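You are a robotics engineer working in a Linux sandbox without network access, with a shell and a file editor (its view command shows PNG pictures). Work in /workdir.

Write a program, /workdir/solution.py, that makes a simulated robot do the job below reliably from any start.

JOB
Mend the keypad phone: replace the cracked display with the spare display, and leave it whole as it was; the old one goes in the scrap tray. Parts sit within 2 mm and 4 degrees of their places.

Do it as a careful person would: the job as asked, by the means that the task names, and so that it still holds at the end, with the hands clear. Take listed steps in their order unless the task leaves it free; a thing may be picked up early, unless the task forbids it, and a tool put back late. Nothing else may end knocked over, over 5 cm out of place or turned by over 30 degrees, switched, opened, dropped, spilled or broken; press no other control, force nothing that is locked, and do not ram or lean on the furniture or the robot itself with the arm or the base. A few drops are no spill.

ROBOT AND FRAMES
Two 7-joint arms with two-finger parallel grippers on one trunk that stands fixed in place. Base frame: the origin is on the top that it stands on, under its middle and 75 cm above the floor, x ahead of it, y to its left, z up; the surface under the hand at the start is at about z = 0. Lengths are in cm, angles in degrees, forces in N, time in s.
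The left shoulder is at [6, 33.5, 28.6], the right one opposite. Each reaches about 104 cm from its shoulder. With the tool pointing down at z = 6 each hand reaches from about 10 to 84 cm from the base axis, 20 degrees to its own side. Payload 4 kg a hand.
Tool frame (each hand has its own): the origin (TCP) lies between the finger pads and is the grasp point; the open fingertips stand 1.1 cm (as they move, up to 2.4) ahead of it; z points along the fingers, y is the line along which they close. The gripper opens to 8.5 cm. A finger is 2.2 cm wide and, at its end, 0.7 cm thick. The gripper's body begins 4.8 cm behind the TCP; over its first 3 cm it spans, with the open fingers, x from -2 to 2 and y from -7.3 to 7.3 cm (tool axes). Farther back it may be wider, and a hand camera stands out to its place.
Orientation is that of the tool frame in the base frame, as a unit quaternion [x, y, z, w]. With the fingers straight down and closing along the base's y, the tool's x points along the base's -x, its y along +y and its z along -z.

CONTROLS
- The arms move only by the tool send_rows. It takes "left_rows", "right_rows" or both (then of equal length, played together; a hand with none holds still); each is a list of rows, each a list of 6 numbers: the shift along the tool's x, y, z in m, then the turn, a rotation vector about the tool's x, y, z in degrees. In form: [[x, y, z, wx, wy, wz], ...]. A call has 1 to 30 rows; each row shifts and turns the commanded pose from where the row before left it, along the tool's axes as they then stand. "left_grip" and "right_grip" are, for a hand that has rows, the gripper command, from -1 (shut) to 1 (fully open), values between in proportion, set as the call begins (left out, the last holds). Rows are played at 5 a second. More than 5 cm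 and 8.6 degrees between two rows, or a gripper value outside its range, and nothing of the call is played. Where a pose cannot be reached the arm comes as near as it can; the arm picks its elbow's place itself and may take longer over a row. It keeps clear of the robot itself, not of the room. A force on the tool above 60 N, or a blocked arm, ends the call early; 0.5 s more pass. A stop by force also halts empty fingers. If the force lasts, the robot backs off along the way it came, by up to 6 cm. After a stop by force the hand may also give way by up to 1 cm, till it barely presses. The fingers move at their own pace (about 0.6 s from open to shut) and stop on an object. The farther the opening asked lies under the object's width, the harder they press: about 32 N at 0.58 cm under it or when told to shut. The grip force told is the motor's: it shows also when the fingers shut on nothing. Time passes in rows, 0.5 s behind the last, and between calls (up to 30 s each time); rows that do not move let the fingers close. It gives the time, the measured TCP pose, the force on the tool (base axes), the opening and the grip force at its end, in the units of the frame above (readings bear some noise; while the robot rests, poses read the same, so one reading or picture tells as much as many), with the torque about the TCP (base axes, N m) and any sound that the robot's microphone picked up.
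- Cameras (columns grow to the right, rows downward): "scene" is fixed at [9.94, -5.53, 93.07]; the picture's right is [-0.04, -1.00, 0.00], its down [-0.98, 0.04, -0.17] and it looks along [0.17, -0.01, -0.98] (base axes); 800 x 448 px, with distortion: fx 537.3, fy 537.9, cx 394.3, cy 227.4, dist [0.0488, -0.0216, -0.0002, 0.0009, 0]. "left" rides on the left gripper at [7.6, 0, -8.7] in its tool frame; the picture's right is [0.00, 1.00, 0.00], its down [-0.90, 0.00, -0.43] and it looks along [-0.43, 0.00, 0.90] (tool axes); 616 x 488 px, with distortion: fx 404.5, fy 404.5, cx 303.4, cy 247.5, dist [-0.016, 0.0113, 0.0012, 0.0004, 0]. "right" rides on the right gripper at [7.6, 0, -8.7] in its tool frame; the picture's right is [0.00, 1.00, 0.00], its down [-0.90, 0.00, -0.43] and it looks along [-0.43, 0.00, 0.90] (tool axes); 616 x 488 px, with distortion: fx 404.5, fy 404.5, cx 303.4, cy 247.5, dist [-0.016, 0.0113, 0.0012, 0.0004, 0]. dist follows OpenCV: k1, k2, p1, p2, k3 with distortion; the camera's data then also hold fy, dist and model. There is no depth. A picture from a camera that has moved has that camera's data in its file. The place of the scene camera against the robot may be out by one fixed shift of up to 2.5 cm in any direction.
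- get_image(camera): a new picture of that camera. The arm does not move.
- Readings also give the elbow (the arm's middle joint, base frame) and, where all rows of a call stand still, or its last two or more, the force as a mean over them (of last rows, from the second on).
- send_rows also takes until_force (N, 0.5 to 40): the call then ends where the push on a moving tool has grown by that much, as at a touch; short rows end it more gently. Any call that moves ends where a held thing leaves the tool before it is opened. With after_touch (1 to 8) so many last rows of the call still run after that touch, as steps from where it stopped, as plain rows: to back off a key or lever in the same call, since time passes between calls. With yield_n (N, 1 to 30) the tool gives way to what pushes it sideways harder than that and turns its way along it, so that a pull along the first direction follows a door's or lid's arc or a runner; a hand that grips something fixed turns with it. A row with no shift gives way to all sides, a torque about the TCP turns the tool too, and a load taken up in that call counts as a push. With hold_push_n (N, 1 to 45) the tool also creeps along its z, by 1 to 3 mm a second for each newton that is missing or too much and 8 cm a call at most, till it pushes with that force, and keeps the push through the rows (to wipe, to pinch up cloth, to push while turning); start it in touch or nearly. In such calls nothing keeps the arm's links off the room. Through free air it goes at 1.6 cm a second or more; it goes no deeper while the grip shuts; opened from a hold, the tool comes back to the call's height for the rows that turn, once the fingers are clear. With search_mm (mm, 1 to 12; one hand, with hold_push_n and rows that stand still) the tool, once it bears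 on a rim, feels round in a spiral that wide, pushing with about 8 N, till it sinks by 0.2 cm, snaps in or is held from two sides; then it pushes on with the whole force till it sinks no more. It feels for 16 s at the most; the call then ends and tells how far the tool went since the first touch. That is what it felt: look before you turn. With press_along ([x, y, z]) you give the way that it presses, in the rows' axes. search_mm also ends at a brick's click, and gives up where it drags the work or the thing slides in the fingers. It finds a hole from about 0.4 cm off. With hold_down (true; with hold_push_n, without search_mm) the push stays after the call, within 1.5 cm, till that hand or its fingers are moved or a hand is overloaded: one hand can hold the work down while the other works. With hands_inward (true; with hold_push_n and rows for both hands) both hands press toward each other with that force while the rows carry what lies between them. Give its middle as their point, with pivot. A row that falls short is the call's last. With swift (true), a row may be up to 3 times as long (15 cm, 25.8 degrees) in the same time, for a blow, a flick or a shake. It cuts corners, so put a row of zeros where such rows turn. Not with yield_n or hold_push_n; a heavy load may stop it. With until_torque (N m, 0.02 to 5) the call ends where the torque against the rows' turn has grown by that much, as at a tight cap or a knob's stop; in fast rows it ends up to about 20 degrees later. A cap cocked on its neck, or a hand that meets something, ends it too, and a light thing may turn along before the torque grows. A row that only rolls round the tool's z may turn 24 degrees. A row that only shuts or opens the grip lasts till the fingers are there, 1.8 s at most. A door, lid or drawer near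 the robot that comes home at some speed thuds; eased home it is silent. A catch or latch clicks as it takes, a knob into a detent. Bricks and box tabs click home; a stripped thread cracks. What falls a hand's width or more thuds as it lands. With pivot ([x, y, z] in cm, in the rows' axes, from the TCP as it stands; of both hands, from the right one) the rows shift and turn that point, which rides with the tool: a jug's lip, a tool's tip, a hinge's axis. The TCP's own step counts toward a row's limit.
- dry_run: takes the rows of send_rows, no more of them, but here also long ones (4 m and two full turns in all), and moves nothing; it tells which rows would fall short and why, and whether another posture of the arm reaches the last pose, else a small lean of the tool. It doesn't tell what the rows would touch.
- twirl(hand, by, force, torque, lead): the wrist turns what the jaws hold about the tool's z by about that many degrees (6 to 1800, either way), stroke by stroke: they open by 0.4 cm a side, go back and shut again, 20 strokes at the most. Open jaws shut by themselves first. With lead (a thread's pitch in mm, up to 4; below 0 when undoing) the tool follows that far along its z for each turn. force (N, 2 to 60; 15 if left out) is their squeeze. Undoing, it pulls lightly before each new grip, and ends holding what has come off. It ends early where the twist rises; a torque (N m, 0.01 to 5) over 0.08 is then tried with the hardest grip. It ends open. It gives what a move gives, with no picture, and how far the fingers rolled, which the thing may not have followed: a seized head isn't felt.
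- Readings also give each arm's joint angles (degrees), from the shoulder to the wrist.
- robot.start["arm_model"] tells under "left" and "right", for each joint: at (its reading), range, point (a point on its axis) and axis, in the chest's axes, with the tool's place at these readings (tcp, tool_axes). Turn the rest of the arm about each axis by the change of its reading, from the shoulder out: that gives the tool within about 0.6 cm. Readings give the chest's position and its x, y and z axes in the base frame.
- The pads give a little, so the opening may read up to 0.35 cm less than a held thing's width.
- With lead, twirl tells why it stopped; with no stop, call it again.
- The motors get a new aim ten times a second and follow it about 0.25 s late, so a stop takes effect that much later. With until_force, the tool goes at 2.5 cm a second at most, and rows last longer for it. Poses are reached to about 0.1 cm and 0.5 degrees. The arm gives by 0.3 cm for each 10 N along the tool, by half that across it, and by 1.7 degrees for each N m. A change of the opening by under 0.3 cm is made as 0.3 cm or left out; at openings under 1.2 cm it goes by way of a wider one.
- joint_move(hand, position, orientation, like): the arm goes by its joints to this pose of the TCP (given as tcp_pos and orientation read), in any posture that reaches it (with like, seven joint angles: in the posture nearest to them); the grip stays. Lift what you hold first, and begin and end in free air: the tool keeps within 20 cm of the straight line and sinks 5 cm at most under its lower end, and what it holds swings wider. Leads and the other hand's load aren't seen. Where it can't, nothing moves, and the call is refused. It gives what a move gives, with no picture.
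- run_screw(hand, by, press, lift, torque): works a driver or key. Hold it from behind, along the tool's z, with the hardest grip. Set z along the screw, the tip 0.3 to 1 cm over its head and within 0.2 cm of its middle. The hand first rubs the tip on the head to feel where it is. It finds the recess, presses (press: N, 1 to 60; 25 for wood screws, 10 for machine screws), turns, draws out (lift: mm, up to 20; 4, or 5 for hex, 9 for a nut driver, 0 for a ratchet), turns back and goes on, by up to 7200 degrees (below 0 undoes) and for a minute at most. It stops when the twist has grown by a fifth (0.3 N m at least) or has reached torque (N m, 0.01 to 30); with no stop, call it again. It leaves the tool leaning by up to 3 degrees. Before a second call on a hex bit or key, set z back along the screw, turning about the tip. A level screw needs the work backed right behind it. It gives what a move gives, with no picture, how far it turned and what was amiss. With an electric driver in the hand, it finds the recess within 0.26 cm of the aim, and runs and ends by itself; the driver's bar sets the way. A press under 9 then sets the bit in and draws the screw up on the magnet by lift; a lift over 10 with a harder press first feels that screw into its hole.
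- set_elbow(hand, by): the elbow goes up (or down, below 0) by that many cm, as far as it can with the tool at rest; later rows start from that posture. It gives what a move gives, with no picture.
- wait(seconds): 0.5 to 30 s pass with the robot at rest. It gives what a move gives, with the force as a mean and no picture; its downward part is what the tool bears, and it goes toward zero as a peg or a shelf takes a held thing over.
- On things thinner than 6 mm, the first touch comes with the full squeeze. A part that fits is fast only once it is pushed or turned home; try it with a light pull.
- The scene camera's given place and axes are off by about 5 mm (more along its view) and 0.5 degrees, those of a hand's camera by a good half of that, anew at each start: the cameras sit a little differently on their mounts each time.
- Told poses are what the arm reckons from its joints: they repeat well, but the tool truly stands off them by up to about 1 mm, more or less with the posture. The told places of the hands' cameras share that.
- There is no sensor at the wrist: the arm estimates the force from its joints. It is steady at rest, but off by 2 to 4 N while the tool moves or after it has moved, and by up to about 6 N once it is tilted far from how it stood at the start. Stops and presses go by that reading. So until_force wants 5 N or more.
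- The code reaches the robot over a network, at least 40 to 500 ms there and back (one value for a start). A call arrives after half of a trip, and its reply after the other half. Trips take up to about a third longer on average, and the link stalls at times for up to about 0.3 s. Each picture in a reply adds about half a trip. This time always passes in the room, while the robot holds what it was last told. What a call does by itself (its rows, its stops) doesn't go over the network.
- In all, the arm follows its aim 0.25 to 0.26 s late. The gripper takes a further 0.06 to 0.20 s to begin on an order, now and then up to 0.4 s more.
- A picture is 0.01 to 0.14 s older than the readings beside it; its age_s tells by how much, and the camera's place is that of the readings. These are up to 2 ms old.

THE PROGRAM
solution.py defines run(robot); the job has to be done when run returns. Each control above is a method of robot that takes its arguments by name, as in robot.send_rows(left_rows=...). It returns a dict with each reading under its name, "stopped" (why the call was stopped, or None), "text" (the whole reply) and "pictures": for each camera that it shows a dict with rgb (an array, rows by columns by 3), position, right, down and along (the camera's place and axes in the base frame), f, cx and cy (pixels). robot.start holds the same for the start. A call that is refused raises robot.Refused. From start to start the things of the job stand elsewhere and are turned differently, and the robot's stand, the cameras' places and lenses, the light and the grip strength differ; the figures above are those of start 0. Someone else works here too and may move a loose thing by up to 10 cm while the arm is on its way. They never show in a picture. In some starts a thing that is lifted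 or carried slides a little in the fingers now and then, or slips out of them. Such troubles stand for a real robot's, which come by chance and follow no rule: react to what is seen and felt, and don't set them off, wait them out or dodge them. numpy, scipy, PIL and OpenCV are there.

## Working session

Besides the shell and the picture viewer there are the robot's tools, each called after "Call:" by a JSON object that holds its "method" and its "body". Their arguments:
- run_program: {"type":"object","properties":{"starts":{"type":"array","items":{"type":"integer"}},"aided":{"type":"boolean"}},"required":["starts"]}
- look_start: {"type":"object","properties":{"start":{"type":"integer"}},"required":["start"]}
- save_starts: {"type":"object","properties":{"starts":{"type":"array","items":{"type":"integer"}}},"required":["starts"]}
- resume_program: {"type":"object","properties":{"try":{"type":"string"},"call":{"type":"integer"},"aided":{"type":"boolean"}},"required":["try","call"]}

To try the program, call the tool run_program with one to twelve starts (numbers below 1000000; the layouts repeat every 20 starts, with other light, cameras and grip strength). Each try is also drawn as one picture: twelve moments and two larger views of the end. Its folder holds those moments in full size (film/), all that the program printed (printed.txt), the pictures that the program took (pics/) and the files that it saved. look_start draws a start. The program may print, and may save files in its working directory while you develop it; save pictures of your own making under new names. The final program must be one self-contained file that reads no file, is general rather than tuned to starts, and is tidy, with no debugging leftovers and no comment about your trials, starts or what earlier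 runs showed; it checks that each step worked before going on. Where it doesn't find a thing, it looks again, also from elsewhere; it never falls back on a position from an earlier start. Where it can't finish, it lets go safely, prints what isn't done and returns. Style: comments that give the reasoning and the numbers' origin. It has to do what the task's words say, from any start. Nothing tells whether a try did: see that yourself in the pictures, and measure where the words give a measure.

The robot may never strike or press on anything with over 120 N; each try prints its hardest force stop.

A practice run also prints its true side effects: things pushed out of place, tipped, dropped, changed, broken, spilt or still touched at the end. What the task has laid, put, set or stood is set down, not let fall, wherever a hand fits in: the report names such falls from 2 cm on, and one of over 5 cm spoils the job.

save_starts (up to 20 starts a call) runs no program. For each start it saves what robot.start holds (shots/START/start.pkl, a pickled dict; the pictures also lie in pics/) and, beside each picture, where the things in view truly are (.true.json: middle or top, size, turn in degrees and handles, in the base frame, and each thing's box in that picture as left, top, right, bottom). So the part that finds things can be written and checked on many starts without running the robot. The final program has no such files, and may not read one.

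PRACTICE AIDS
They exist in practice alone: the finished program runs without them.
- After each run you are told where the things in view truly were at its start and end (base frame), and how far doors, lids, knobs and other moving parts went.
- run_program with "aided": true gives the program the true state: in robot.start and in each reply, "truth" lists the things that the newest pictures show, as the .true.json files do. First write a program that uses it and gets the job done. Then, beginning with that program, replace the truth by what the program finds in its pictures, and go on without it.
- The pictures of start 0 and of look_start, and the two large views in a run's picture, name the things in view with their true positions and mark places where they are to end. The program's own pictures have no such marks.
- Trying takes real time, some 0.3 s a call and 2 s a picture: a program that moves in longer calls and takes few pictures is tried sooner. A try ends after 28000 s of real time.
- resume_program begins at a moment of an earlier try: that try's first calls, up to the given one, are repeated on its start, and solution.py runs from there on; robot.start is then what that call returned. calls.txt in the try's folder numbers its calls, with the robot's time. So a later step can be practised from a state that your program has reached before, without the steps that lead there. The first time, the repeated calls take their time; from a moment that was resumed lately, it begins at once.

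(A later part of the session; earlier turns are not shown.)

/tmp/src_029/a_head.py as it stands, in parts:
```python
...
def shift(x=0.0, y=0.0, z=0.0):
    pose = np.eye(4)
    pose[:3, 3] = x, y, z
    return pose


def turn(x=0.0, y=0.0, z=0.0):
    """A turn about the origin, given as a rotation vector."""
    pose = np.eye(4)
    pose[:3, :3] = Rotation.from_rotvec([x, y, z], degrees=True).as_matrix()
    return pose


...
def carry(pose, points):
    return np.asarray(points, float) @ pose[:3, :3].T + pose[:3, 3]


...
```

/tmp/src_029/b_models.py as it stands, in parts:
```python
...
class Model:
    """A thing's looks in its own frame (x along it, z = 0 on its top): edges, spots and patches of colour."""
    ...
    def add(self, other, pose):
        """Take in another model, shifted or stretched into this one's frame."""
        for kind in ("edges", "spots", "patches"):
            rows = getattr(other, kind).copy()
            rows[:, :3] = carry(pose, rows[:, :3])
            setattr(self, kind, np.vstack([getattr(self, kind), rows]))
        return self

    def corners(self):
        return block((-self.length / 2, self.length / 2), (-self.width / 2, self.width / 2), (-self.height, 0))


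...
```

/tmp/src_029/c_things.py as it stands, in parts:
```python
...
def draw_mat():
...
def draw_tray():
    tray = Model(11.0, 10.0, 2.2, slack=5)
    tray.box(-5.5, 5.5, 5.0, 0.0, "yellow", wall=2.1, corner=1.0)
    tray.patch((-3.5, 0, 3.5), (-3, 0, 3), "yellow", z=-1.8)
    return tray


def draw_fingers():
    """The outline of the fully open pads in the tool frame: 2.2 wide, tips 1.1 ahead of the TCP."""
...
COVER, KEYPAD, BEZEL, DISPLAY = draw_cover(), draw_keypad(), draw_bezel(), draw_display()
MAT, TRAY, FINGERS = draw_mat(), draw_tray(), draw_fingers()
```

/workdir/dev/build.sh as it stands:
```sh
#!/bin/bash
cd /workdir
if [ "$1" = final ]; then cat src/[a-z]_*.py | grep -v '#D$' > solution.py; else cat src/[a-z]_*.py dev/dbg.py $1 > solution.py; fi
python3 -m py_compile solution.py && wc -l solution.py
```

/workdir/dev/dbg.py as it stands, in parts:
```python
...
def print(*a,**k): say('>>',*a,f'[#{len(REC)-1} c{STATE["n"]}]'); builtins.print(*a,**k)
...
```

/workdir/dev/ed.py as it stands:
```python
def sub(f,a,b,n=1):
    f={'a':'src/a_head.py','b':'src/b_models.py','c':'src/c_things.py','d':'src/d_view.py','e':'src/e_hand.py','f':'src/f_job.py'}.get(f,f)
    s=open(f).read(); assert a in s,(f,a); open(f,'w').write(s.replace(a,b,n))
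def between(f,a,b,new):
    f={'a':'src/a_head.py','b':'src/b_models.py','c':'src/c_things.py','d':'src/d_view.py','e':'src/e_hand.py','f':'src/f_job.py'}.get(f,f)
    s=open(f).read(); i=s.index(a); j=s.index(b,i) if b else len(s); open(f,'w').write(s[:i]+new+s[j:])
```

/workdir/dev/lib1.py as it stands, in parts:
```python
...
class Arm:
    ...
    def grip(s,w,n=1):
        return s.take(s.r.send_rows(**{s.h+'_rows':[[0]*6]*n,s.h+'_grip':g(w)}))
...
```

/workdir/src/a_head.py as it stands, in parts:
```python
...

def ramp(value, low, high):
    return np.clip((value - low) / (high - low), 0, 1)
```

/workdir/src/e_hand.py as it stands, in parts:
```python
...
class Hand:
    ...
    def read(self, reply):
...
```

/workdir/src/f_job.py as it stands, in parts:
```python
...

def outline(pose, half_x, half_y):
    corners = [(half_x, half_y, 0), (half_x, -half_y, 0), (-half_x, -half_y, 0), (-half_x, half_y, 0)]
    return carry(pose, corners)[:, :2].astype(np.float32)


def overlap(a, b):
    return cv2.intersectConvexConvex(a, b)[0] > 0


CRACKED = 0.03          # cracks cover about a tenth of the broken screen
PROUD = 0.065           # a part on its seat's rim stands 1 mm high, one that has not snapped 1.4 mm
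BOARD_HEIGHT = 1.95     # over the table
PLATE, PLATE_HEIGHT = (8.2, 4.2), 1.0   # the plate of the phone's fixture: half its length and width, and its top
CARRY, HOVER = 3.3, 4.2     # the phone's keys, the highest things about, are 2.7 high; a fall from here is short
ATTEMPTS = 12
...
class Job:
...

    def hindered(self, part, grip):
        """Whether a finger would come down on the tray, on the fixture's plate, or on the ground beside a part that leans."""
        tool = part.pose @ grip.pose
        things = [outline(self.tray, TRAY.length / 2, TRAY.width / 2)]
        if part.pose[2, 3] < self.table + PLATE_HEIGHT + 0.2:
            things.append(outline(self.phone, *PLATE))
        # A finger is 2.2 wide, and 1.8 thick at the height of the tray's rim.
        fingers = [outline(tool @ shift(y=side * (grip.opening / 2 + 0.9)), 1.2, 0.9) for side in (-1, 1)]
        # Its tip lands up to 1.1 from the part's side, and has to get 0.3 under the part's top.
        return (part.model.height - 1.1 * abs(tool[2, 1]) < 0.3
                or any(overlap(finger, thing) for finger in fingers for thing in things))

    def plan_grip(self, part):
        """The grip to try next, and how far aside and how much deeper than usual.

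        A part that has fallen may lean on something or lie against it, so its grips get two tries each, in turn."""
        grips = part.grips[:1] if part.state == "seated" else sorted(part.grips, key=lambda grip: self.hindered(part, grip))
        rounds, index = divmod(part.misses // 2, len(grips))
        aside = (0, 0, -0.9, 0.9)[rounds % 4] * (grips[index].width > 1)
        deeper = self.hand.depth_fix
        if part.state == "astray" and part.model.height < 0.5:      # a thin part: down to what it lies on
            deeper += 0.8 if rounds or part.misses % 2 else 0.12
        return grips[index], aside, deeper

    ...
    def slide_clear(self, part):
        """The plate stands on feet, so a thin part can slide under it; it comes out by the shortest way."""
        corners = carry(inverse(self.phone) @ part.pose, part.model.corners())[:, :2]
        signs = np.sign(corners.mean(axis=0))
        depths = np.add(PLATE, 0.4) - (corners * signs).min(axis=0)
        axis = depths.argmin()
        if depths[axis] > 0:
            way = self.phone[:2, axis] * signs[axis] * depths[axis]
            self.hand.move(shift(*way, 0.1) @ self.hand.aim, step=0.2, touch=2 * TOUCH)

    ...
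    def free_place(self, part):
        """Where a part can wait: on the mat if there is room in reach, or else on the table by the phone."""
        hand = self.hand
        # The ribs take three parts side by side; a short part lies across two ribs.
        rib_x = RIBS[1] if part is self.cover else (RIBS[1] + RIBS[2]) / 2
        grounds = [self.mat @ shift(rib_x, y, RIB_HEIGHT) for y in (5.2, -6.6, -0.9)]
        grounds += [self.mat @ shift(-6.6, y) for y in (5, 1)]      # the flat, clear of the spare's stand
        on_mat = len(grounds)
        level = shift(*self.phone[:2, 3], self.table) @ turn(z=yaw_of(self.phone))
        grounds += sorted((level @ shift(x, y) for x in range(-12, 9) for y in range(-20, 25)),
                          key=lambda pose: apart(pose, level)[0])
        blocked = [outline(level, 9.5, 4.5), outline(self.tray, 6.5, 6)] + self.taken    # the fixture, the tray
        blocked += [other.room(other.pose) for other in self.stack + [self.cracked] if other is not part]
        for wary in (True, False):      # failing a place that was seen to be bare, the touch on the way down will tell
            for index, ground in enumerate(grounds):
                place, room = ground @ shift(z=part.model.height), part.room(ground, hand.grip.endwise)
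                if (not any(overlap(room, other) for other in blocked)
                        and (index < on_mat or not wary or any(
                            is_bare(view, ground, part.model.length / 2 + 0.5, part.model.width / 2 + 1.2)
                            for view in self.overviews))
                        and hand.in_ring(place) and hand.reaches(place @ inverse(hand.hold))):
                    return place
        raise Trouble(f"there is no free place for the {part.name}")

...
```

```bash
cd /workdir; grep -v "  mv " runs/030_start68/log.txt | grep -v "^    #" | sed -n '/STEP take off the keypad/,$p' | head -80; echo ......; grep -v "  mv " runs/030_start73/log.txt | grep -v "^    #" | sed -n '/STEP fit the bezel/,$p' | head -24
```

```text
STEP take off the keypad [call 46 t 58.1]
  located keypad [21.229 -5.057  2.699 -0.396  0.245 -0.038] TRUE [21.2, -5.0, 2.4] 0 t0
  on phone [ 0.015  0.009  0.001 -0.335 -0.061 -0.077] phone [23.84  -5.065  1.938 -0.062  0.307  0.038]
  first heights [ 0.011 -0.014  0.016 -0.008]
  at grip 0 0 0.0 [-0.031  0.037 -0.052 -0.114  0.344  0.077] False [-0.4 -0.3  1.1]
  gripped 3.65 27.9 [-0.6  0.3  1.4]
  hold [-0.025 -0.004 -0.043  0.076  0.094 -0.024] 3.65  TRUE [21.2, -5.0, 3.8] 0 t0
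  hold [-0.02  -0.005 -0.049  0.192 -0.064 -0.058] 3.65  TRUE [23.8, -13.0, 3.6] 0 t0
  lowered True [-0.043  0.022 -0.062  0.266  0.165 -0.133] [-0.4  0.2  1.6]
  located keypad [ 23.866 -13.04    0.776  -0.083   0.159   0.288] TRUE [23.9, -13.0, 0.4] 0 t0
STEP take off the bezel [call 65 t 77.4]
  located bezel [26.542 -5.019  2.406  0.083 -0.013 -0.053] TRUE [26.2, -5.0, 2.2] 0 t0
  on phone [-0.005 -0.003 -0.002  0.026 -0.092 -0.001] phone [23.85  -5.013  1.969  0.057  0.079 -0.052]
  first heights [-0.007 -0.005  0.001  0.003]
  at grip 0 0 0.0 [-0.068 -0.081  0.009 -0.344  0.     0.062] False [-0.5 -0.7  1.5]
  gripped 4.28 29.1 [-0.4 -0.7  1.7]
    < heard: pop >
  hold [-0.027 -0.005 -0.016 -0.616  0.001  0.006] 4.28  TRUE [26.2, -5.1, 3.6] 0 t0
  hold [-0.045 -0.007  0.004 -1.098 -0.104 -0.223] 4.28  TRUE [17.5, -13.1, 3.6] 0 t0
  lowered True [ 0.041 -0.014 -0.022  0.067  0.013 -0.172] [-0.5  0.6  2. ]
  located bezel [ 17.795 -13.025   0.368   0.061  -0.206   0.177] TRUE [17.5, -13.0, 0.2] 0 t0
STEP put the cracked display in the scrap tray [call 83 t 97.1]
  area in tray 0.0
  located cracked display [26.508 -5.024  2.349 -0.13   0.398 -0.043] TRUE [26.5, -5.0, 2.2] 0 t0
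  on phone [-0.013  0.028 -0.042 -0.162  0.383 -0.006] phone [23.841 -5.05   1.972  0.032  0.016 -0.037]
  first heights [-0.023 -0.033 -0.052 -0.062]
  at grip 0 0 0.0 [-0.022 -0.056 -0.041 -0.229  0.     0.072] False [-1.1  0.7  3.2]
  gripped 3.6 32.1 [-0.6  1.9  6.6]
  hold [-0.06  -0.004 -0.182 -0.177  0.425  0.003] 3.6  TRUE [26.4, -5.1, 3.6] 0 t0
  hold [-0.06  -0.003 -0.179 -0.144  0.457 -0.01 ] 3.6  TRUE [28.4, -26.2, 3.5] -34 t0
  lowered True [-0.055 -0.049  0.01   0.007  0.02  -0.01 ] [-0.1  0.3  1.8]
  area in tray 16.19
STEP fit the spare display [call 106 t 124.5]
  located spare display [ 11.815   9.722   1.489   0.09    0.43  -11.53 ] TRUE [11.8, 9.7, 1.3] -11 t0
  at grip 0 0 0.0 [-0.025  0.003 -0.001  0.114 -0.012  0.062] False [-0.9  0.6  0.9]
  gripped 3.6 29.1 [-0.9  0.3  1.1]
  hold [-0.062 -0.004  0.033 -1.161  0.293  0.137] 3.6  TRUE [11.8, 9.8, 3.6] -11 t1
  hold [-0.06  -0.004  0.034 -1.111  0.314  0.176] 3.6  TRUE [26.5, -4.9, 3.6] 0 t0
  on phone [0.003 0.129 1.406 0.171 0.237 0.034] phone [23.824 -5.084  1.982 -0.021  0.076  0.031]
  hold [-0.057 -0.003  0.029 -1.183  0.287  0.131] 3.6  TRUE [26.4, -5.1, 2.9] 0 t0
  on phone [-0.059 -0.046  0.69  -0.023  0.118 -0.081] phone [23.825 -5.079  1.952 -0.014  0.055 -0.016]
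  hold [-0.056 -0.003  0.029 -1.161  0.264  0.128] 3.6  TRUE [26.5, -5.0, 2.3] 0 t0
  on phone [ 0.041  0.036  0.177 -0.077  0.009 -0.099] phone [23.815 -5.021  1.989  0.063  0.141 -0.   ]
  TOUCH spare display 0.044 [0.18  0.175 0.179 0.174] True
  located spare display [26.521 -5.013  2.332  0.061  0.187  0.18 ] TRUE [26.5, -5.0, 2.2] 0 t0
  on phone [ 0.008  0.013 -0.035 -0.014  0.119  0.228] phone [23.832 -5.023  1.951  0.074  0.069 -0.047]
  CHECK spare display 0.022 [-0.007  0.002  0.013  0.022]
STEP fit the bezel [call 125 t 145.8]
  located bezel [ 17.79  -13.021   0.375  -0.154  -0.289   0.214] TRUE [17.5, -13.0, 0.2] 0 t0
  at grip 1 0 0.0 [ 0.069 -0.019 -0.235  0.162  0.     0.052] True [-0.8  0.8  1.8]
>> fit the bezel: a finger landed on something beside the bezel [#37 c130]
STEP fit the bezel [call 130 t 154.5]
  located bezel [ 17.805 -13.034   0.398  -0.067  -0.297   0.285] TRUE [17.5, -13.0, 0.2] 0 t0
  at grip 0 0 0.0 [ 0.045  0.004 -0.04   0.114  0.229 -0.059] False [-0.1  0.6  1.6]
  gripped 4.28 28.7 [-0.2  0.6  2. ]
  hold [ 0.031 -0.007  0.028 -0.071 -0.032 -0.253] 4.28  TRUE [17.6, -13.0, 3.7] 0 t0
  hold [ 0.04  -0.002  0.029  0.188  0.056 -0.103] 4.28  TRUE [26.2, -5.0, 3.6] 0 t1
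  on phone [-0.057 -0.013  1.363  0.276  0.074  0.142] phone [23.805 -5.074  1.955  0.026  0.097 -0.015]
  hold [ 0.125  0.012 -0.106  0.03  -1.079 -0.253] 4.28  TRUE [26.2, -5.0, 2.8] 0 t1
  on phone [ 0.084  0.04   0.485  0.243 -1.109 -0.004] phone [23.849 -5.054  1.951  0.018  0.146  0.092]
  hold [ 0.088  0.008 -0.039 -0.004 -0.706 -0.229] 4.28  TRUE [26.2, -5.1, 2.4] 0 t1
  on phone [ 0.018 -0.019  0.056 -0.25   0.386  0.015] phone [23.827 -5.035  1.961  0.018  0.053  0.102]
  TOUCH bezel 0.019 [0.082 0.064 0.048 0.03 ] True
    < heard: snap >
  pushed [ 0.058 -0.039 -0.114 -0.25   0.386  0.015]
  located bezel [26.506 -5.093  2.39  -0.359  0.22   0.419] TRUE [26.2, -5.0, 2.2] 0 t0
  on phone [-0.001 -0.001 -0.012 -0.37   0.175  0.336] phone [23.811 -5.096  1.961  0.011  0.045  0.082]
  CHECK bezel 0.016 [ 0.017 -0.013 -0.007 -0.037]
STEP fit the keypad [call 151 t 177.6]
  located keypad [ 23.907 -13.044   0.765  -0.307   0.319   0.233] TRUE [23.9, -13.0, 0.4] 0 t0
  at grip 1 0 0.0 [-0.014  0.027  0.042  0.324  0.001  0.234] False [-0.8  0.5  1.3]
  gripped 4.45 28.4 [-0.5  0.7  1.6]
  hold [ 0.006  0.03   0.007 -0.237  0.327  0.089] 4.45  TRUE [23.9, -13.0, 3.7] 0 t0
  hold [ 0.006  0.026  0.013 -0.282  0.436  0.1  ] 4.45  TRUE [23.9, -13.1, 3.7] 0 t1
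  lowered True [ 0.019 -0.008 -0.045 -0.112 -0.042 -0.017] [-0.2  0.7  2. ]
  located keypad [ 23.849 -13.152   0.767  -0.355   0.159  -0.084] TRUE [23.8, -13.1, 0.4] 0 t0
>> fit the keypad: the keypad needs a new grip [#47 c170]
STEP fit the keypad [call 170 t 199.9]
  located keypad [ 23.84  -13.156   0.767  -0.37    0.059   0.015] TRUE [23.8, -13.1, 0.4] 0 t0
  at grip 1 0 0.0 [ 0.024  0.04   0.024 -0.162 -0.162  0.015] False [-0.9  0.7  0.9]
......
STEP fit the bezel [call 121 t 150.3]
  located bezel [ 29.884 -12.955   0.434   0.281  -0.631  -0.309] TRUE [29.5, -13.0, 0.2] 0 t0
  at grip 1 0 0.0 [-0.055 -0.085 -0.025  0.     0.162 -0.146] False [ 1.  -0.5  0.6]
  gripped 5.01 38.8 [-0.6 -0.8  1.9]
  hold [ 0.004  0.082 -0.07   0.13  -0.591 -0.219] 5.01  TRUE [29.7, -12.9, 3.6] -1 t1
  hold [ 0.007  0.106 -0.082 -0.06   0.041 -0.117] 5.01  TRUE [30.7, -13.0, 3.5] 0 t0
  lowered True [ 0.001 -0.029 -0.064  0.04  -0.021  0.1  ] [ 0.6 -0.4  0.1]
  located bezel [ 30.986 -13.002   0.407  -0.212  -0.675  -0.521] TRUE [30.6, -13.0, 0.2] 0 t0
>> fit the bezel: the bezel needs a new grip [#38 c141]
STEP fit the bezel [call 141 t 177.2]
  located bezel [ 30.975 -12.986   0.383  -0.227  -0.474  -0.41 ] TRUE [30.6, -13.0, 0.2] 0 t0
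  at grip 1 0 0.0 [-0.026 -0.015  0.033  0.161 -0.163  0.237] False [-0.2  0.7 -2.7]
  gripped 5.01 39.5 [0.7 1.  0. ]
  hold [ 0.     0.012 -0.018 -0.066 -0.483  0.31 ] 5.01  TRUE [30.7, -13.1, 3.6] 0 t1
  hold [ 0.003  0.017 -0.017 -0.205 -0.112  0.355] 5.01  TRUE [30.6, -13.1, 3.5] 0 t0
  lowered True [-0.075 -0.019 -0.068  0.03   0.124 -0.21 ] [ 0.7  1.2 -0.6]
  located bezel [ 30.982 -12.923   0.37   -0.006  -0.373  -0.199] TRUE [30.6, -13.0, 0.2] 0 t0
>> fit the bezel: the bezel needs a new grip [#42 c160]
STEP fit the bezel [call 160 t 202.9]
  located bezel [ 30.968 -12.922   0.395  -0.151  -0.679  -0.182] TRUE [30.6, -13.0, 0.2] 0 t0
  at grip 1 0 0.0 [ 0.028  0.028 -0.044 -0.081 -0.243 -0.183] False [ 1.3  1.2 -3.7]
  gripped 5.01 38.6 [ 1.7  0.2 -0.1]
  hold [ 0.001  0.082 -0.024  0.203 -0.539 -0.059] 5.01  TRUE [30.8, -13.0, 3.6] 0 t0
  hold [ 0.002  0.091 -0.028  0.067 -0.29  -0.054] 5.01  TRUE [30.7, -13.0, 3.5] 0 t0
```

```bash
cd /workdir; cat > /tmp/p.py <<'EOF'
exec(open('dev/ed.py').read())
between('f','''    def hindered(self, part, grip):''','''        rounds, index = divmod''','''    def hindered(self, part, grip):
        """Whether a finger would come down on another thing, or on the ground beside a part that leans."""
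        tool = part.pose @ grip.pose
        # A finger is 2.2 wide and about 1.1 thick; at the height of the tray's rim it is 0.7 thicker.
        fingers = [outline(tool @ shift(y=side * (grip.opening / 2 + 0.55)), 1.2, 0.55) for side in (-1, 1)]
        things = [TRAY.outline(self.tray, 0.7)]
        things += [other.model.outline(other.pose) for other in self.stack if other.state == "stowed"]
        if part.pose[2, 3] < self.table + PLATE.height + 0.2:
            things.append(PLATE.outline(self.phone))
        # Its tip lands up to 1.1 from the part's side, and has to get 0.3 under the part's top.
        return (part.model.height - 1.1 * abs(tool[2, 1]) < 0.3
                or any(overlap(finger, thing) for finger in fingers for thing in things))

    def plan_grip(self, part):
        """The grip to try next, and how far aside and how much deeper than usual; each grip gets two tries in turn."""
        grips = part.grips[:1] if part.state == "seated" else part.grips
        if part.state == "astray":      # having fallen, it may lean on something or lie against it
            grips = sorted(grips, key=lambda grip: self.hindered(part, grip))
''')
sub('f','''PLATE, PLATE_HEIGHT = (8.2, 4.2), 1.0   # the plate of the phone's fixture: half its length and width, and its top
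''','')
sub('c','''MAT, TRAY, FINGERS = draw_mat(), draw_tray(), draw_fingers()
''','''MAT, TRAY, FINGERS = draw_mat(), draw_tray(), draw_fingers()
PLATE = Model(16.4, 8.4, 1.0)       # of the fixture that holds the phone; only its size is needed
''')
sub('f','np.add(PLATE, 0.4)','np.array([PLATE.length, PLATE.width]) / 2 + 0.4')
sub('f','''        blocked = [outline(level, 9.5, 4.5), outline(self.tray, 6.5, 6)] + self.taken    # the fixture, the tray
''','''        blocked = [PLATE.outline(level, 0.8), TRAY.outline(self.tray, 1.2)] + self.taken
''')
between('f','''def outline(pose, half_x, half_y):''','''CRACKED = 0.03''','')
sub('a','''def ramp(value, low, high):''','''def outline(pose, half_x, half_y):
    """A rectangle round a pose, as seen from above."""
    corners = [(half_x, half_y, 0), (half_x, -half_y, 0), (-half_x, -half_y, 0), (-half_x, half_y, 0)]
    return carry(pose, corners)[:, :2].astype(np.float32)


def overlap(outline_a, outline_b):
    return cv2.intersectConvexConvex(outline_a, outline_b)[0] > 0


def ramp(value, low, high):''')
sub('b','''    def corners(self):''','''    def outline(self, pose, margin=0.0):
        return outline(pose, self.length / 2 + margin, self.width / 2 + margin)

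    def corners(self):''')
EOF
python3 /tmp/p.py; dev/build.sh; python3 - <<'EOF'
import cv2,numpy as np
a=np.array([[1,1],[1,-1],[-1,-1],[-1,1]],np.float32)
print(cv2.intersectConvexConvex(a,a*5)[0],cv2.intersectConvexConvex(a*5,a)[0],cv2.intersectConvexConvex(a[::-1].copy(),a*5)[0],cv2.intersectConvexConvex(a[::-1].copy(),a+1)[0],cv2.intersectConvexConvex(a[::-1].copy(),a+5)[0])
EOF
for s in 60 62 75 78 79 65; do echo == $s; grep -v "  mv " runs/030_start$s/log.txt | grep -v "^    #" | grep -B7 -A4 "^>> [fpt]"; done
```

```text
1269 solution.py
4.0 4.0 4.0 1.0 0.0
== 60
  TOUCH spare display 0.062 [0.154 0.149 0.178 0.174] True
  hold [-0.005  0.     0.024 -1.478  0.251  0.114] 3.6  TRUE [31.4, -5.0, 2.4] 0 t0
  on phone [-0.016  0.027  0.172 -0.329  0.25   0.003] phone [28.786 -5.015  1.938  0.112  0.116  0.   ]
  TOUCH spare display 0.027 [0.192 0.171 0.173 0.152] True
  located spare display [31.459 -5.108  2.344 -1.828  0.453  0.136] TRUE [31.5, -5.1, 2.2] 0 t2
  on phone [ 0.006 -0.124  0.001 -1.92   0.38   0.069] phone [28.772 -4.987  1.927  0.091  0.073  0.066]
  CHECK spare display 0.127 [0.138 0.009 0.126 0.006]
>> fit the spare display: the spare display is not down on its seat [#36 c125]
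STEP fit the spare display [call 125 t 174.6]
  located spare display [31.476 -5.148  2.325 -1.428  0.357  0.307] TRUE [31.5, -5.1, 2.2] 0 t2
  on phone [ 0.009 -0.127 -0.006 -1.537  0.287  0.217] phone [28.786 -5.024  1.914  0.109  0.071  0.089]
  CHECK spare display 0.136 [0.115 0.011 0.111 0.014]
--
  gripped 4.99 17.9 [ 0.4 -0.1  1. ]
  hold [-0.054  0.004  0.088  0.2    0.082  0.136] 4.99  TRUE [34.4, 21.7, 3.9] 5 t0
  hold [-0.051  0.005 -0.384 -0.167  1.529  0.092] 4.88  TRUE [28.8, -5.0, 3.3] 0 t2
  on phone [-0.029 -0.025  1.104 -0.4    1.606  0.053] phone [28.806 -5.017  1.893  0.004  0.153  0.151]
  hold [-0.047 -0.001 -0.384  0.088  1.515  0.175] 4.88  TRUE [34.4, 21.6, 3.7] 4 t0
  lowered True [-0.098 -0.083 -0.056  0.082  0.145  0.202] [-0.9 -0.5  2.2]
  located cover [34.478 21.585  1.73   0.262 -0.152  4.049] TRUE [34.4, 21.6, 1.4] 4 t0
>> fit the cover: the cover needs a new grip [#60 c209]
STEP fit the cover [call 209 t 283.1]
  located cover [34.498 21.553  1.755  0.454  0.133  4.103] TRUE [34.4, 21.6, 1.4] 4 t0
  at grip 0 0 0.0 [ 0.007  0.017  0.015  0.008 -0.229  0.09 ] False [ 0.3 -0.2  0.7]
  gripped 4.99 17.7 [-0.4  0.1  1.2]
== 62
  on phone [ 0.    -0.001 -0.011 -0.188 -0.079  0.186] phone [28.761 -5.101  1.943  0.005  0.005 -0.056]
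  CHECK bezel 0.01 [ 0.005 -0.007 -0.003 -0.015]
STEP fit the keypad [call 145 t 206.0]
  located keypad [43.263 10.61   1.803 -0.227 -0.115 20.953] TRUE [43.2, 10.7, 1.4] 21 t0
  at grip 0 0 0.0 [ 0.02  -0.046  0.011 -0.071 -0.246  0.333] False [-0.6 -0.2  0.7]
  gripped 3.65 32.3 [-0.6  0.9  3.7]
  hold [-0.058 -0.    -0.033 -0.519 -0.164  0.228] 3.65  TRUE [43.3, 10.7, 3.7] 21 t1
>> fit the keypad: the keypad slipped out of the fingers [#43 c155]
STEP fit the keypad [call 155 t 221.0]
    flat? [37.609  4.674  0.766  0.207 -0.106  6.758] 0.84
    flat? [37.493  4.649  1.033  0.243  0.042  6.908] 0.78
  located keypad [37.509  4.651  0.971  4.234  1.55   7.598] TRUE [37.5, 4.8, 0.6] 8 t5
== 75
  TOUCH spare display 0.053 [0.25  0.255 0.261 0.265] True
  hold [-0.049  0.     0.062 -2.12  -0.033  0.124] 3.6  TRUE [31.5, -5.0, 2.4] 0 t1
  on phone [ 0.023  0.033  0.232 -0.469  0.097 -0.064] phone [28.809 -5.005  1.916  0.068  0.102 -0.039]
  TOUCH spare display 0.036 [0.251 0.221 0.243 0.214] True
  located spare display [31.509 -4.993  2.399  0.212 -1.472  0.783] TRUE [31.5, -5.0, 2.2] 1 t2
  on phone [ 0.031  0.01   0.085  0.195 -1.431  0.811] phone [28.798 -5.001  1.892  0.017 -0.041 -0.028]
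  CHECK spare display 0.057 [-0.019  0.01   0.09   0.119]
>> fit the spare display: the spare display is not down on its seat [#36 c127]
STEP fit the spare display [call 127 t 189.2]
  located spare display [31.527 -5.001  2.437 -0.158 -1.304  0.742] TRUE [31.5, -5.0, 2.2] 1 t2
  on phone [ 0.029  0.01   0.089 -0.192 -1.293  0.747] phone [28.818 -5.01   1.928  0.034 -0.01  -0.005]
  CHECK spare display 0.054 [0.002 0.007 0.1   0.105]
--
  on phone [ 0.022 -0.005  0.029 -0.336 -0.035 -0.283] phone [28.829 -5.051  1.916  0.075 -0.102  0.208]
  CHECK keypad 0.032 [ 0.011 -0.001  0.008 -0.004]
STEP fit the cover [call 194 t 280.9]
  located cover [34.735 21.029  1.749  0.004 -0.351 -5.068] TRUE [34.7, 21.0, 1.4] -5 t0
  at grip 0 0 0.0 [ 0.041  0.067 -0.111 -0.12  -0.109 -0.024] False [ 1.3 -0.5 -0.1]
  gripped 5.01 28.1 [ 1.1 -0.1  0.2]
  hold [ 0.    -0.009 -0.088 -0.054  0.05   0.01 ] 5.01  TRUE [34.7, 21.2, 3.9] -5 t0
>> fit the cover: the cover slipped out of the fingers [#59 c203]
STEP fit the cover [call 203 t 298.0]
  located cover [28.791 -4.932  2.713 -0.01   0.039 -0.4  ] TRUE [28.8, -4.9, 2.3] 0 t0
  on phone [-0.023  0.007  0.128  0.306  0.045 -0.265] phone [28.815 -4.943  1.946 -0.315 -0.005 -0.135]
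  CHECK cover 0.035 [0.106 0.127 0.096 0.118]
== 78
  at grip 1 0 0.0 [-0.003 -0.053  0.032 -0.081 -0.081 -0.318] False [ 0.4 -0.2  1.1]
  gripped 4.99 23.4 [2.  0.8 5. ]
  hold [ 0.057 -0.006 -0.042  7.218  3.369  1.416] 4.99  TRUE [28.6, -13.0, 3.8] 0 t2
  hold [0.045 0.722 0.041 5.426 3.065 1.397] 4.99  TRUE [28.6, -13.0, 3.9] -2 t9
  lowered True [ 0.079  0.011 -0.302  0.166 -0.233  0.065] [1.8 0.3 2. ]
  located bezel [ 28.916 -13.669   0.334   0.279  -0.17   -1.584] TRUE [28.5, -13.8, 0.2] -2 t0
  located bezel [ 28.909 -13.656   0.345   0.306  -0.363  -1.502] TRUE [28.5, -13.8, 0.2] -2 t0
>> fit the bezel: the bezel needs a new grip [#40 c143]
STEP fit the bezel [call 143 t 240.2]
  located bezel [ 28.899 -13.654   0.318   0.121  -0.501  -1.489] TRUE [28.5, -13.8, 0.2] -2 t0
  at grip 0 0 0.0 [-0.041 -0.015  0.011 -0.001 -0.115  0.002] False [0.2 0.  0.3]
  gripped 4.29 23.6 [0.  0.4 0.9]
--
  at grip 0 0 0.0 [ 0.025 -0.022 -0.055  0.009 -0.114 -0.004] False [ 1.1 -0.3  0.5]
  gripped 3.69 23.3 [0.8 0.6 3.6]
  hold [-0.063  0.006 -0.057 -0.396 -0.025  0.098] 3.69  TRUE [31.9, 10.2, 3.7] 9 t0
  hold [-0.059  0.005 -0.066 -0.476  0.157  0.067] 3.69  TRUE [26.2, -5.0, 3.6] 0 t0
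  on phone [-0.087 -0.034  1.357 -0.09   0.371  0.001] phone [28.858 -4.884  1.857  0.073 -0.1    0.181]
  hold [-0.055  0.004 -0.072 -0.533 -0.019  0.003] 3.69  TRUE [26.2, -5.0, 2.9] 0 t0
  on phone [-0.048 -0.025  0.673  0.045 -0.295 -0.057] phone [28.874 -4.892  1.859 -0.005 -0.183  0.172]
>> fit the keypad: the keypad slipped out of the fingers [#51 c180]
STEP fit the keypad [call 180 t 300.0]
    stopped: e held thing left the tool; the commanded pose is now the measured one [26.33 -4.9   9.98] [1.  0.1 0.4]
  located keypad [26.29  -4.811  2.596 -0.063 -0.183  0.274] TRUE [26.2, -4.9, 2.3] 0 t0
  on phone [ 0.008  0.018  0.048 -0.142  0.035 -0.061] phone [28.915 -4.813  1.812  0.079 -0.217  0.335]
== 79
  area in tray 0.0
  located cracked display [31.422 -9.974  2.302 -0.208  0.224 -0.057] TRUE [31.5, -10.0, 2.2] 0 t0
  on phone [-0.008  0.004 -0.042 -0.246  0.197 -0.043] phone [28.75  -9.977  1.925  0.038  0.027 -0.014]
  first heights [-0.027 -0.042 -0.042 -0.057]
  at grip 0 0 0.0 [-0.017  0.034 -0.058  0.344 -0.115 -0.057] False [0.2 1.4 1.1]
  gripped 3.6 25.4 [0.7 1.7 6.3]
  hold [-0.025 -0.005 -0.177  0.587  0.513 -0.067] 3.6  TRUE [31.5, -10.0, 3.7] 0 t1
>> put the cracked display in the scrap tray: the cracked display slipped out of the fingers [#26 c95]
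STEP put the cracked display in the scrap tray [call 95 t 123.9]
  area in tray 0.0
    flat? [ 33.129 -23.78    0.431   0.009   0.092 -34.341] 0.96
  located cracked display [ 33.129 -23.78    0.431   0.009   0.092 -34.341] TRUE [33.1, -23.7, 0.2] -34 t0
== 65
  on phone [-0.025  0.012  0.013  0.089  0.132  0.078] phone [28.85  -5.017  1.866  0.051  0.013 -0.055]
  CHECK spare display 0.027 [-0.004  0.011 -0.001  0.013]
STEP fit the bezel [call 119 t 155.7]
  located bezel [29.367 13.071  1.37   0.152 -0.122 17.327] TRUE [29.1, 13.0, 1.2] 17 t0
  at grip 0 0 0.0 [ 0.013 -0.017  0.043  0.131 -0.096 -0.165] False [ 0.1 -0.4  0.8]
  gripped 4.33 24.1 [0.3 0.4 3.9]
  hold [-0.001  0.001  0.097 -0.287 -0.304  0.221] 4.33  TRUE [29.0, 12.9, 3.7] 18 t1
>> fit the bezel: the bezel slipped out of the fingers [#35 c128]
STEP fit the bezel [call 128 t 168.5]
    flat? [32.473 -3.732  0.443  0.003 -0.016 -1.313] 0.43
    flat? [32.321 -3.254  0.736  0.001  0.011 -0.823] 0.4
  located bezel [31.477 -3.465  2.481 -6.782 -0.132 -1.43 ] TRUE [31.2, -3.5, 2.4] -1 t7
```

Call:
{"method": "run_program", "body": {"starts": [68,73,88,93,78,84,86,87,90,92,94,97], "aided": true}}

```text
start 68: the program ran to its end; ended at 211 s after 187 calls; force stops 0; side effects: none; picture: runs/031_start68/film.png
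truly, at the start (base frame, cm): spare display middle [11.8, 9.7, 1.3], turned -101.0 degrees; keypad middle [21.2, -5.0, 2.3], turned -90.0 degrees; display bezel middle [26.3, -5.0, 2.2], turned -90.0 degrees; phone cover middle [23.8, -5.0, 2.2], turned -90.0 degrees; cracked display middle [26.5, -5.0, 2.2], turned -90.0 degrees; scrap top [28.4, -26.2, 0.4], turned -70.0 degrees; leaflet middle [52.8, 0.1, 13.3], turned -90.0 degrees; scrap tray middle [28.4, -26.2, 1.1], turned -70.0 degrees
truly, at the end (base frame, cm): spare display middle [26.5, -5.0, 2.2], turned -90.0 degrees; keypad middle [21.3, -5.0, 2.3], turned -90.0 degrees; display bezel middle [26.3, -5.0, 2.2], turned -90.0 degrees; phone cover middle [23.8, -5.0, 2.2], turned -90.0 degrees; cracked display middle [28.4, -26.3, 0.6], turned -125.0 degrees; scrap top [28.4, -26.2, 0.4], turned -70.0 degrees; parts mat middle [18.1, 13.1, 0.6], turned -101.0 degrees; keypad phone middle [23.8, -5.0, 1.5], turned -90.0 degrees; leaflet middle [52.8, 0.1, 13.3], turned -90.0 degrees
The phone is whole again with the spare display, and the cracked one is in the scrap tray.
END calls 187 pictures 55 t 210.8

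start 73: the program ran to its end; ended at 283 s after 214 calls; force stops 0; side effects: none; picture: runs/031_start73/film.png
truly, at the start (base frame, cm): spare display middle [15.1, 6.7, 1.3], turned -70.0 degrees; keypad middle [21.2, -5.0, 2.3], turned -90.0 degrees; display bezel middle [26.3, -5.0, 2.2], turned -90.0 degrees; phone cover middle [23.8, -5.0, 2.2], turned -90.0 degrees; cracked display middle [26.5, -5.0, 2.2], turned -90.0 degrees; scrap top [13.5, -17.5, 0.4], turned -80.0 degrees; leaflet middle [52.7, -0.7, 13.3], turned -92.0 degrees
truly, at the end (base frame, cm): spare display middle [26.5, -5.0, 2.2], turned -90.0 degrees; keypad middle [21.2, -5.0, 2.3], turned -90.0 degrees; display bezel middle [26.2, -5.0, 2.2], turned -90.0 degrees; phone cover middle [23.8, -5.0, 2.2], turned -90.0 degrees; cracked display middle [12.7, -16.9, 0.6], turned -112.0 degrees; scrap top [13.3, -17.6, 0.4], turned -79.0 degrees; parts mat middle [18.7, 12.7, 0.6], turned -70.0 degrees; keypad phone middle [23.8, -5.0, 1.5], turned -90.0 degrees; leaflet middle [52.7, -0.7, 13.3], turned -92.0 degrees; scrap tray middle [13.3, -17.6, 1.1], turned -79.0 degrees
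put the cracked display in the scrap tray: the cracked display slipped out of the fingers
put the cracked display in the scrap tray: a finger landed on something beside the cracked display
put the cracked display in the scrap tray: the cracked display slipped out of the fingers
The phone is whole again with the spare display, and the cracked one is in the scrap tray.
END calls 214 pictures 63 t 283.3

start 88: the program ran to its end; ended at 246 s after 195 calls; force stops 0; side effects: none; picture: runs/031_start88/film.png
truly, at the start (base frame, cm): spare display middle [11.8, 9.7, 1.3], turned -101.0 degrees; keypad middle [21.2, -5.0, 2.3], turned -90.0 degrees; display bezel middle [26.3, -5.0, 2.2], turned -90.0 degrees; phone cover middle [23.8, -5.0, 2.2], turned -90.0 degrees; cracked display middle [26.5, -5.0, 2.2], turned -90.0 degrees; scrap top [28.4, -26.2, 0.4], turned -70.0 degrees; leaflet middle [52.8, 0.1, 13.3], turned -90.0 degrees; keypad phone middle [23.8, -5.0, 1.5], turned -90.0 degrees; parts mat middle [18.1, 13.1, 0.6], turned -101.0 degrees; scrap tray middle [28.4, -26.2, 1.1], turned -70.0 degrees
truly, at the end (base frame, cm): spare display middle [26.5, -5.0, 2.2], turned -90.0 degrees; keypad middle [21.2, -5.0, 2.3], turned -90.0 degrees; display bezel middle [26.2, -5.0, 2.2], turned -90.0 degrees; phone cover middle [23.8, -5.0, 2.2], turned -90.0 degrees; cracked display middle [28.5, -26.2, 0.6], turned -125.0 degrees; scrap top [28.4, -26.2, 0.4], turned -70.0 degrees; parts mat middle [18.1, 13.1, 0.6], turned -101.0 degrees; keypad phone middle [23.8, -5.0, 1.5], turned -90.0 degrees; leaflet middle [52.8, 0.1, 13.3], turned -90.0 degrees
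fit the keypad: the keypad slipped out of the fingers
The phone is whole again with the spare display, and the cracked one is in the scrap tray.
END calls 195 pictures 57 t 246.3

start 93: the program ran to its end; ended at 255 s after 191 calls; force stops 0; side effects: none; picture: runs/031_start93/film.png
truly, at the start (base frame, cm): spare display middle [15.1, 6.7, 1.3], turned -70.0 degrees; keypad middle [21.2, -5.0, 2.3], turned -90.0 degrees; display bezel middle [26.3, -5.0, 2.2], turned -90.0 degrees; phone cover middle [23.8, -5.0, 2.2], turned -90.0 degrees; cracked display middle [26.5, -5.0, 2.2], turned -90.0 degrees; scrap top [13.5, -17.5, 0.4], turned -80.0 degrees; leaflet middle [52.7, -0.7, 13.3], turned -92.0 degrees; keypad phone middle [23.8, -5.0, 1.5], turned -90.0 degrees
truly, at the end (base frame, cm): spare display middle [26.5, -5.0, 2.2], turned -90.0 degrees; keypad middle [21.2, -5.0, 2.3], turned -90.0 degrees; display bezel middle [26.2, -5.0, 2.2], turned -90.0 degrees; phone cover middle [23.8, -5.0, 2.2], turned -90.0 degrees; cracked display middle [13.6, -17.6, 0.6], turned -131.0 degrees; scrap top [13.5, -17.6, 0.4], turned -80.0 degrees; parts mat middle [18.7, 12.7, 0.6], turned -70.0 degrees; keypad phone middle [23.8, -5.0, 1.5], turned -90.0 degrees; leaflet middle [52.7, -0.7, 13.3], turned -92.0 degrees; scrap tray middle [13.5, -17.6, 1.1], turned -80.0 degrees
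take off the keypad: the keypad slipped out of the fingers
The phone is whole again with the spare display, and the cracked one is in the scrap tray.
END calls 191 pictures 55 t 255.0

start 78: the program ran to its end; ended at 308 s after 183 calls; force stops 0; side effects: none; picture: runs/031_start78/film.png
truly, at the start (base frame, cm): spare display middle [21.6, 10.6, 1.3], turned -81.0 degrees; keypad middle [26.2, -5.0, 2.3], turned -90.0 degrees; display bezel middle [31.3, -5.0, 2.2], turned -90.0 degrees; phone cover middle [28.8, -5.0, 2.2], turned -90.0 degrees; cracked display middle [31.5, -5.0, 2.2], turned -90.0 degrees; scrap top [21.8, -25.4, 0.4], turned -72.0 degrees; leaflet middle [57.6, 0.2, 13.3], turned -85.0 degrees; scrap tray middle [21.8, -25.4, 1.1], turned -72.0 degrees; parts mat middle [26.3, 15.9, 0.6], turned -81.0 degrees
truly, at the end (base frame, cm): spare display middle [31.5, -5.0, 2.2], turned -90.0 degrees; keypad middle [26.3, -5.0, 2.3], turned -90.0 degrees; display bezel middle [31.3, -5.0, 2.2], turned -90.0 degrees; phone cover middle [28.8, -5.0, 2.2], turned -90.0 degrees; cracked display middle [21.8, -25.6, 0.6], turned -128.0 degrees; scrap top [21.8, -25.5, 0.4], turned -72.0 degrees; parts mat middle [26.3, 15.9, 0.6], turned -81.0 degrees; keypad phone middle [28.8, -5.0, 1.5], turned -90.0 degrees; leaflet middle [57.6, 0.2, 13.3], turned -85.0 degrees
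The phone is whole again with the spare display, and the cracked one is in the scrap tray.
END calls 183 pictures 54 t 307.7

start 84: the program ran to its end; ended at 249 s after 185 calls; force stops 0; side effects: none; picture: runs/031_start84/film.png
truly, at the start (base frame, cm): spare display middle [19.0, 9.1, 1.3], turned -90.0 degrees; keypad middle [26.2, -5.0, 2.3], turned -90.0 degrees; display bezel middle [31.3, -5.0, 2.2], turned -90.0 degrees; phone cover middle [28.8, -5.0, 2.2], turned -90.0 degrees; cracked display middle [31.5, -5.0, 2.2], turned -90.0 degrees; scrap top [21.2, -19.0, 0.4], turned -103.0 degrees; leaflet middle [57.6, 1.8, 13.3], turned -90.0 degrees; keypad phone middle [28.8, -5.0, 1.5], turned -90.0 degrees; parts mat middle [24.5, 13.6, 0.6], turned -90.0 degrees; scrap tray middle [21.2, -19.0, 1.1], turned -103.0 degrees
truly, at the end (base frame, cm): spare display middle [31.5, -5.0, 2.2], turned -90.0 degrees; keypad middle [26.3, -5.0, 2.3], turned -90.0 degrees; display bezel middle [31.3, -5.0, 2.2], turned -90.0 degrees; phone cover middle [28.8, -5.0, 2.2], turned -90.0 degrees; cracked display middle [21.3, -18.9, 0.6], turned -127.0 degrees; scrap top [21.2, -19.0, 0.4], turned -103.0 degrees; parts mat middle [24.5, 13.6, 0.6], turned -90.0 degrees; keypad phone middle [28.8, -5.0, 1.5], turned -90.0 degrees; leaflet middle [57.6, 1.8, 13.3], turned -90.0 degrees; scrap tray middle [21.2, -19.0, 1.1], turned -103.0 degrees
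The phone is whole again with the spare display, and the cracked one is in the scrap tray.
END calls 185 pictures 53 t 248.7

start 86: the program ran to its end; ended at 302 s after 210 calls; force stops 0; side effects: none; picture: runs/031_start86/film.png
truly, at the start (base frame, cm): spare display middle [20.4, 11.8, 1.3], turned -115.0 degrees; keypad middle [21.2, -5.0, 2.3], turned -90.0 degrees; display bezel middle [26.3, -5.0, 2.2], turned -90.0 degrees; phone cover middle [23.8, -5.0, 2.2], turned -90.0 degrees; cracked display middle [26.5, -5.0, 2.2], turned -90.0 degrees; scrap top [23.3, -16.3, 0.4], turned 104.0 degrees; leaflet middle [53.6, -1.7, 13.3], turned -86.0 degrees; scrap tray middle [23.3, -16.3, 1.1], turned 104.0 degrees; parts mat middle [27.3, 13.5, 0.6], turned -115.0 degrees
truly, at the end (base frame, cm): spare display middle [26.5, -5.0, 2.2], turned -90.0 degrees; keypad middle [21.2, -5.0, 2.3], turned -90.0 degrees; display bezel middle [26.3, -5.0, 2.2], turned -90.0 degrees; phone cover middle [23.8, -5.0, 2.2], turned -90.0 degrees; cracked display middle [23.3, -16.4, 0.6], turned -126.0 degrees; scrap top [23.3, -16.3, 0.4], turned 104.0 degrees; parts mat middle [27.3, 13.5, 0.6], turned -115.0 degrees; keypad phone middle [23.8, -5.0, 1.5], turned -90.0 degrees; leaflet middle [53.6, -1.7, 13.3], turned -86.0 degrees; scrap tray middle [23.3, -16.3, 1.1], turned 104.0 degrees
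fit the bezel: the bezel needs a new grip
The phone is whole again with the spare display, and the cracked one is in the scrap tray.
END calls 210 pictures 60 t 301.3

start 87: the program ran to its end; ended at 280 s after 214 calls; force stops 0; side effects: none; picture: runs/031_start87/film.png
truly, at the start (base frame, cm): spare display middle [25.3, 6.3, 1.3], turned -92.0 degrees; keypad middle [26.2, -5.0, 2.3], turned -90.0 degrees; display bezel middle [31.3, -5.0, 2.2], turned -90.0 degrees; phone cover middle [28.8, -5.0, 2.2], turned -90.0 degrees; cracked display middle [31.5, -5.0, 2.2], turned -90.0 degrees; scrap top [21.5, -19.6, 0.4], turned -55.0 degrees; leaflet middle [56.7, -7.2, 13.3], turned -84.0 degrees; scrap tray middle [21.5, -19.6, 1.1], turned -55.0 degrees; parts mat middle [30.9, 10.7, 0.6], turned -92.0 degrees
truly, at the end (base frame, cm): spare display middle [31.5, -5.0, 2.2], turned -90.0 degrees; keypad middle [26.3, -5.1, 2.4], turned -90.0 degrees; display bezel middle [31.3, -5.0, 2.2], turned -90.0 degrees; phone cover middle [28.8, -5.0, 2.2], turned -90.0 degrees; cracked display middle [21.6, -19.8, 0.6], turned -127.0 degrees; scrap top [21.5, -19.6, 0.4], turned -55.0 degrees; parts mat middle [30.9, 10.7, 0.6], turned -92.0 degrees; keypad phone middle [28.8, -5.0, 1.5], turned -90.0 degrees; leaflet middle [56.7, -7.2, 13.3], turned -84.0 degrees; scrap tray middle [21.5, -19.6, 1.1], turned -55.0 degrees
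fit the spare display: the spare display is not down on its seat
The phone is whole again with the spare display, and the cracked one is in the scrap tray.
END calls 214 pictures 64 t 279.6

start 90: the program ran to its end; ended at 240 s after 192 calls; force stops 0; side effects: none; picture: runs/031_start90/film.png
truly, at the start (base frame, cm): spare display middle [19.6, 14.8, 1.3], turned -121.0 degrees; keypad middle [26.2, -5.0, 2.3], turned -90.0 degrees; display bezel middle [31.3, -5.0, 2.2], turned -90.0 degrees; phone cover middle [28.8, -5.0, 2.2], turned -90.0 degrees; cracked display middle [31.5, -5.0, 2.2], turned -90.0 degrees; scrap top [34.1, -21.2, 0.4], turned -109.0 degrees; leaflet middle [57.2, -12.4, 13.3], turned -94.0 degrees; scrap tray middle [34.1, -21.2, 1.1], turned -109.0 degrees; parts mat middle [26.6, 15.8, 0.6], turned -121.0 degrees; keypad phone middle [28.8, -5.0, 1.5], turned -90.0 degrees
truly, at the end (base frame, cm): spare display middle [31.5, -5.0, 2.2], turned -90.0 degrees; keypad middle [26.3, -5.0, 2.3], turned -90.0 degrees; display bezel middle [31.3, -5.0, 2.2], turned -90.0 degrees; phone cover middle [28.8, -5.0, 2.2], turned -90.0 degrees; cracked display middle [34.2, -21.3, 0.6], turned -122.0 degrees; scrap top [34.1, -21.2, 0.4], turned -109.0 degrees; parts mat middle [26.6, 15.8, 0.6], turned -121.0 degrees; keypad phone middle [28.8, -5.0, 1.5], turned -90.0 degrees; leaflet middle [57.2, -12.4, 13.3], turned -94.0 degrees; scrap tray middle [34.1, -21.2, 1.1], turned -109.0 degrees
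The phone is whole again with the spare display, and the cracked one is in the scrap tray.
END calls 192 pictures 55 t 240.2

start 92: the program ran to its end; ended at 437 s after 261 calls; force stops 0; side effects: none; picture: runs/031_start92/film.png
truly, at the start (base frame, cm): spare display middle [24.3, 8.2, 1.3], turned -78.0 degrees; keypad middle [26.2, -5.0, 2.3], turned -90.0 degrees; display bezel middle [31.3, -5.0, 2.2], turned -90.0 degrees; phone cover middle [28.8, -5.0, 2.2], turned -90.0 degrees; cracked display middle [31.5, -5.0, 2.2], turned -90.0 degrees; scrap top [24.2, -19.3, 0.4], turned -115.0 degrees; leaflet middle [56.2, -7.3, 13.3], turned -87.0 degrees; parts mat middle [28.7, 13.8, 0.6], turned -78.0 degrees; scrap tray middle [24.2, -19.3, 1.1], turned -115.0 degrees; keypad phone middle [28.8, -5.0, 1.5], turned -90.0 degrees
truly, at the end (base frame, cm): spare display middle [31.5, -5.0, 2.2], turned -90.0 degrees; keypad middle [26.3, -5.0, 2.3], turned -90.0 degrees; display bezel middle [31.3, -5.0, 2.2], turned -89.0 degrees; phone cover middle [28.8, -5.0, 2.2], turned -90.0 degrees; cracked display middle [24.3, -19.3, 0.6], turned -125.0 degrees; scrap top [24.1, -19.3, 0.4], turned -115.0 degrees; parts mat middle [28.7, 13.7, 0.6], turned -78.0 degrees; keypad phone middle [28.8, -5.0, 1.5], turned -90.0 degrees; leaflet middle [56.2, -7.3, 13.3], turned -87.0 degrees; scrap tray middle [24.1, -19.3, 1.1], turned -115.0 degrees
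take off the keypad: the keypad slipped out of the fingers
take off the bezel: the bezel slipped out of the fingers
put the cracked display in the scrap tray: the fingers closed badly on the cracked display
put the cracked display in the scrap tray: the cracked display slipped out of the fingers
fit the bezel: the bezel slipped out of the fingers
fit the cover: the cover needs a new grip
The phone is whole again with the spare display, and the cracked one is in the scrap tray.
END calls 261 pictures 72 t 437.0

start 94: the program ran to its end; ended at 210 s after 185 calls; force stops 0; side effects: none; picture: runs/031_start94/film.png
truly, at the start (base frame, cm): spare display middle [22.2, 7.4, 1.3], turned -97.0 degrees; keypad middle [26.2, -5.0, 2.3], turned -90.0 degrees; display bezel middle [31.3, -5.0, 2.2], turned -90.0 degrees; phone cover middle [28.8, -5.0, 2.2], turned -90.0 degrees; cracked display middle [31.5, -5.0, 2.2], turned -90.0 degrees; scrap top [21.9, -22.9, 0.4], turned -100.0 degrees; leaflet middle [56.2, -8.4, 13.3], turned -91.0 degrees; scrap tray middle [21.9, -22.9, 1.1], turned -100.0 degrees; keypad phone middle [28.8, -5.0, 1.5], turned -90.0 degrees; parts mat middle [28.2, 11.2, 0.6], turned -97.0 degrees
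truly, at the end (base frame, cm): spare display middle [31.5, -5.0, 2.2], turned -90.0 degrees; keypad middle [26.2, -5.0, 2.3], turned -90.0 degrees; display bezel middle [31.2, -5.0, 2.2], turned -90.0 degrees; phone cover middle [28.8, -5.0, 2.2], turned -90.0 degrees; cracked display middle [22.0, -22.9, 0.6], turned -127.0 degrees; scrap top [21.9, -22.9, 0.4], turned -100.0 degrees; parts mat middle [28.2, 11.2, 0.6], turned -97.0 degrees; keypad phone middle [28.8, -5.0, 1.5], turned -90.0 degrees; leaflet middle [56.2, -8.4, 13.3], turned -91.0 degrees; scrap tray middle [21.9, -22.9, 1.1], turned -100.0 degrees
The phone is whole again with the spare display, and the cracked one is in the scrap tray.
END calls 185 pictures 54 t 210.4

start 97: the program ran to its end; ended at 284 s after 207 calls; force stops 0; side effects: none; picture: runs/031_start97/film.png
truly, at the start (base frame, cm): spare display middle [27.2, 11.0, 1.3], turned -106.0 degrees; keypad middle [26.2, -5.0, 2.3], turned -90.0 degrees; display bezel middle [31.3, -5.0, 2.2], turned -90.0 degrees; phone cover middle [28.8, -5.0, 2.2], turned -90.0 degrees; cracked display middle [31.5, -5.0, 2.2], turned -90.0 degrees; scrap top [23.2, -27.5, 0.4], turned -69.0 degrees; parts mat middle [33.7, 13.9, 0.6], turned -106.0 degrees; leaflet middle [58.1, -10.1, 13.3], turned -87.0 degrees; scrap tray middle [23.2, -27.5, 1.1], turned -69.0 degrees; keypad phone middle [28.8, -5.0, 1.5], turned -90.0 degrees
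truly, at the end (base frame, cm): spare display middle [31.5, -5.0, 2.2], turned -90.0 degrees; keypad middle [26.2, -5.0, 2.3], turned -90.0 degrees; display bezel middle [31.3, -5.0, 2.2], turned -90.0 degrees; phone cover middle [28.8, -5.0, 2.2], turned -90.0 degrees; cracked display middle [23.3, -27.6, 0.6], turned -127.0 degrees; scrap top [23.2, -27.5, 0.4], turned -69.0 degrees; parts mat middle [33.7, 13.8, 0.6], turned -106.0 degrees; keypad phone middle [28.8, -5.0, 1.5], turned -90.0 degrees; leaflet middle [58.1, -10.1, 13.3], turned -87.0 degrees; scrap tray middle [23.2, -27.5, 1.1], turned -69.0 degrees
fit the spare display: the spare display is not down on its seat
The phone is whole again with the spare display, and the cracked one is in the scrap tray.
END calls 207 pictures 61 t 284.0
```

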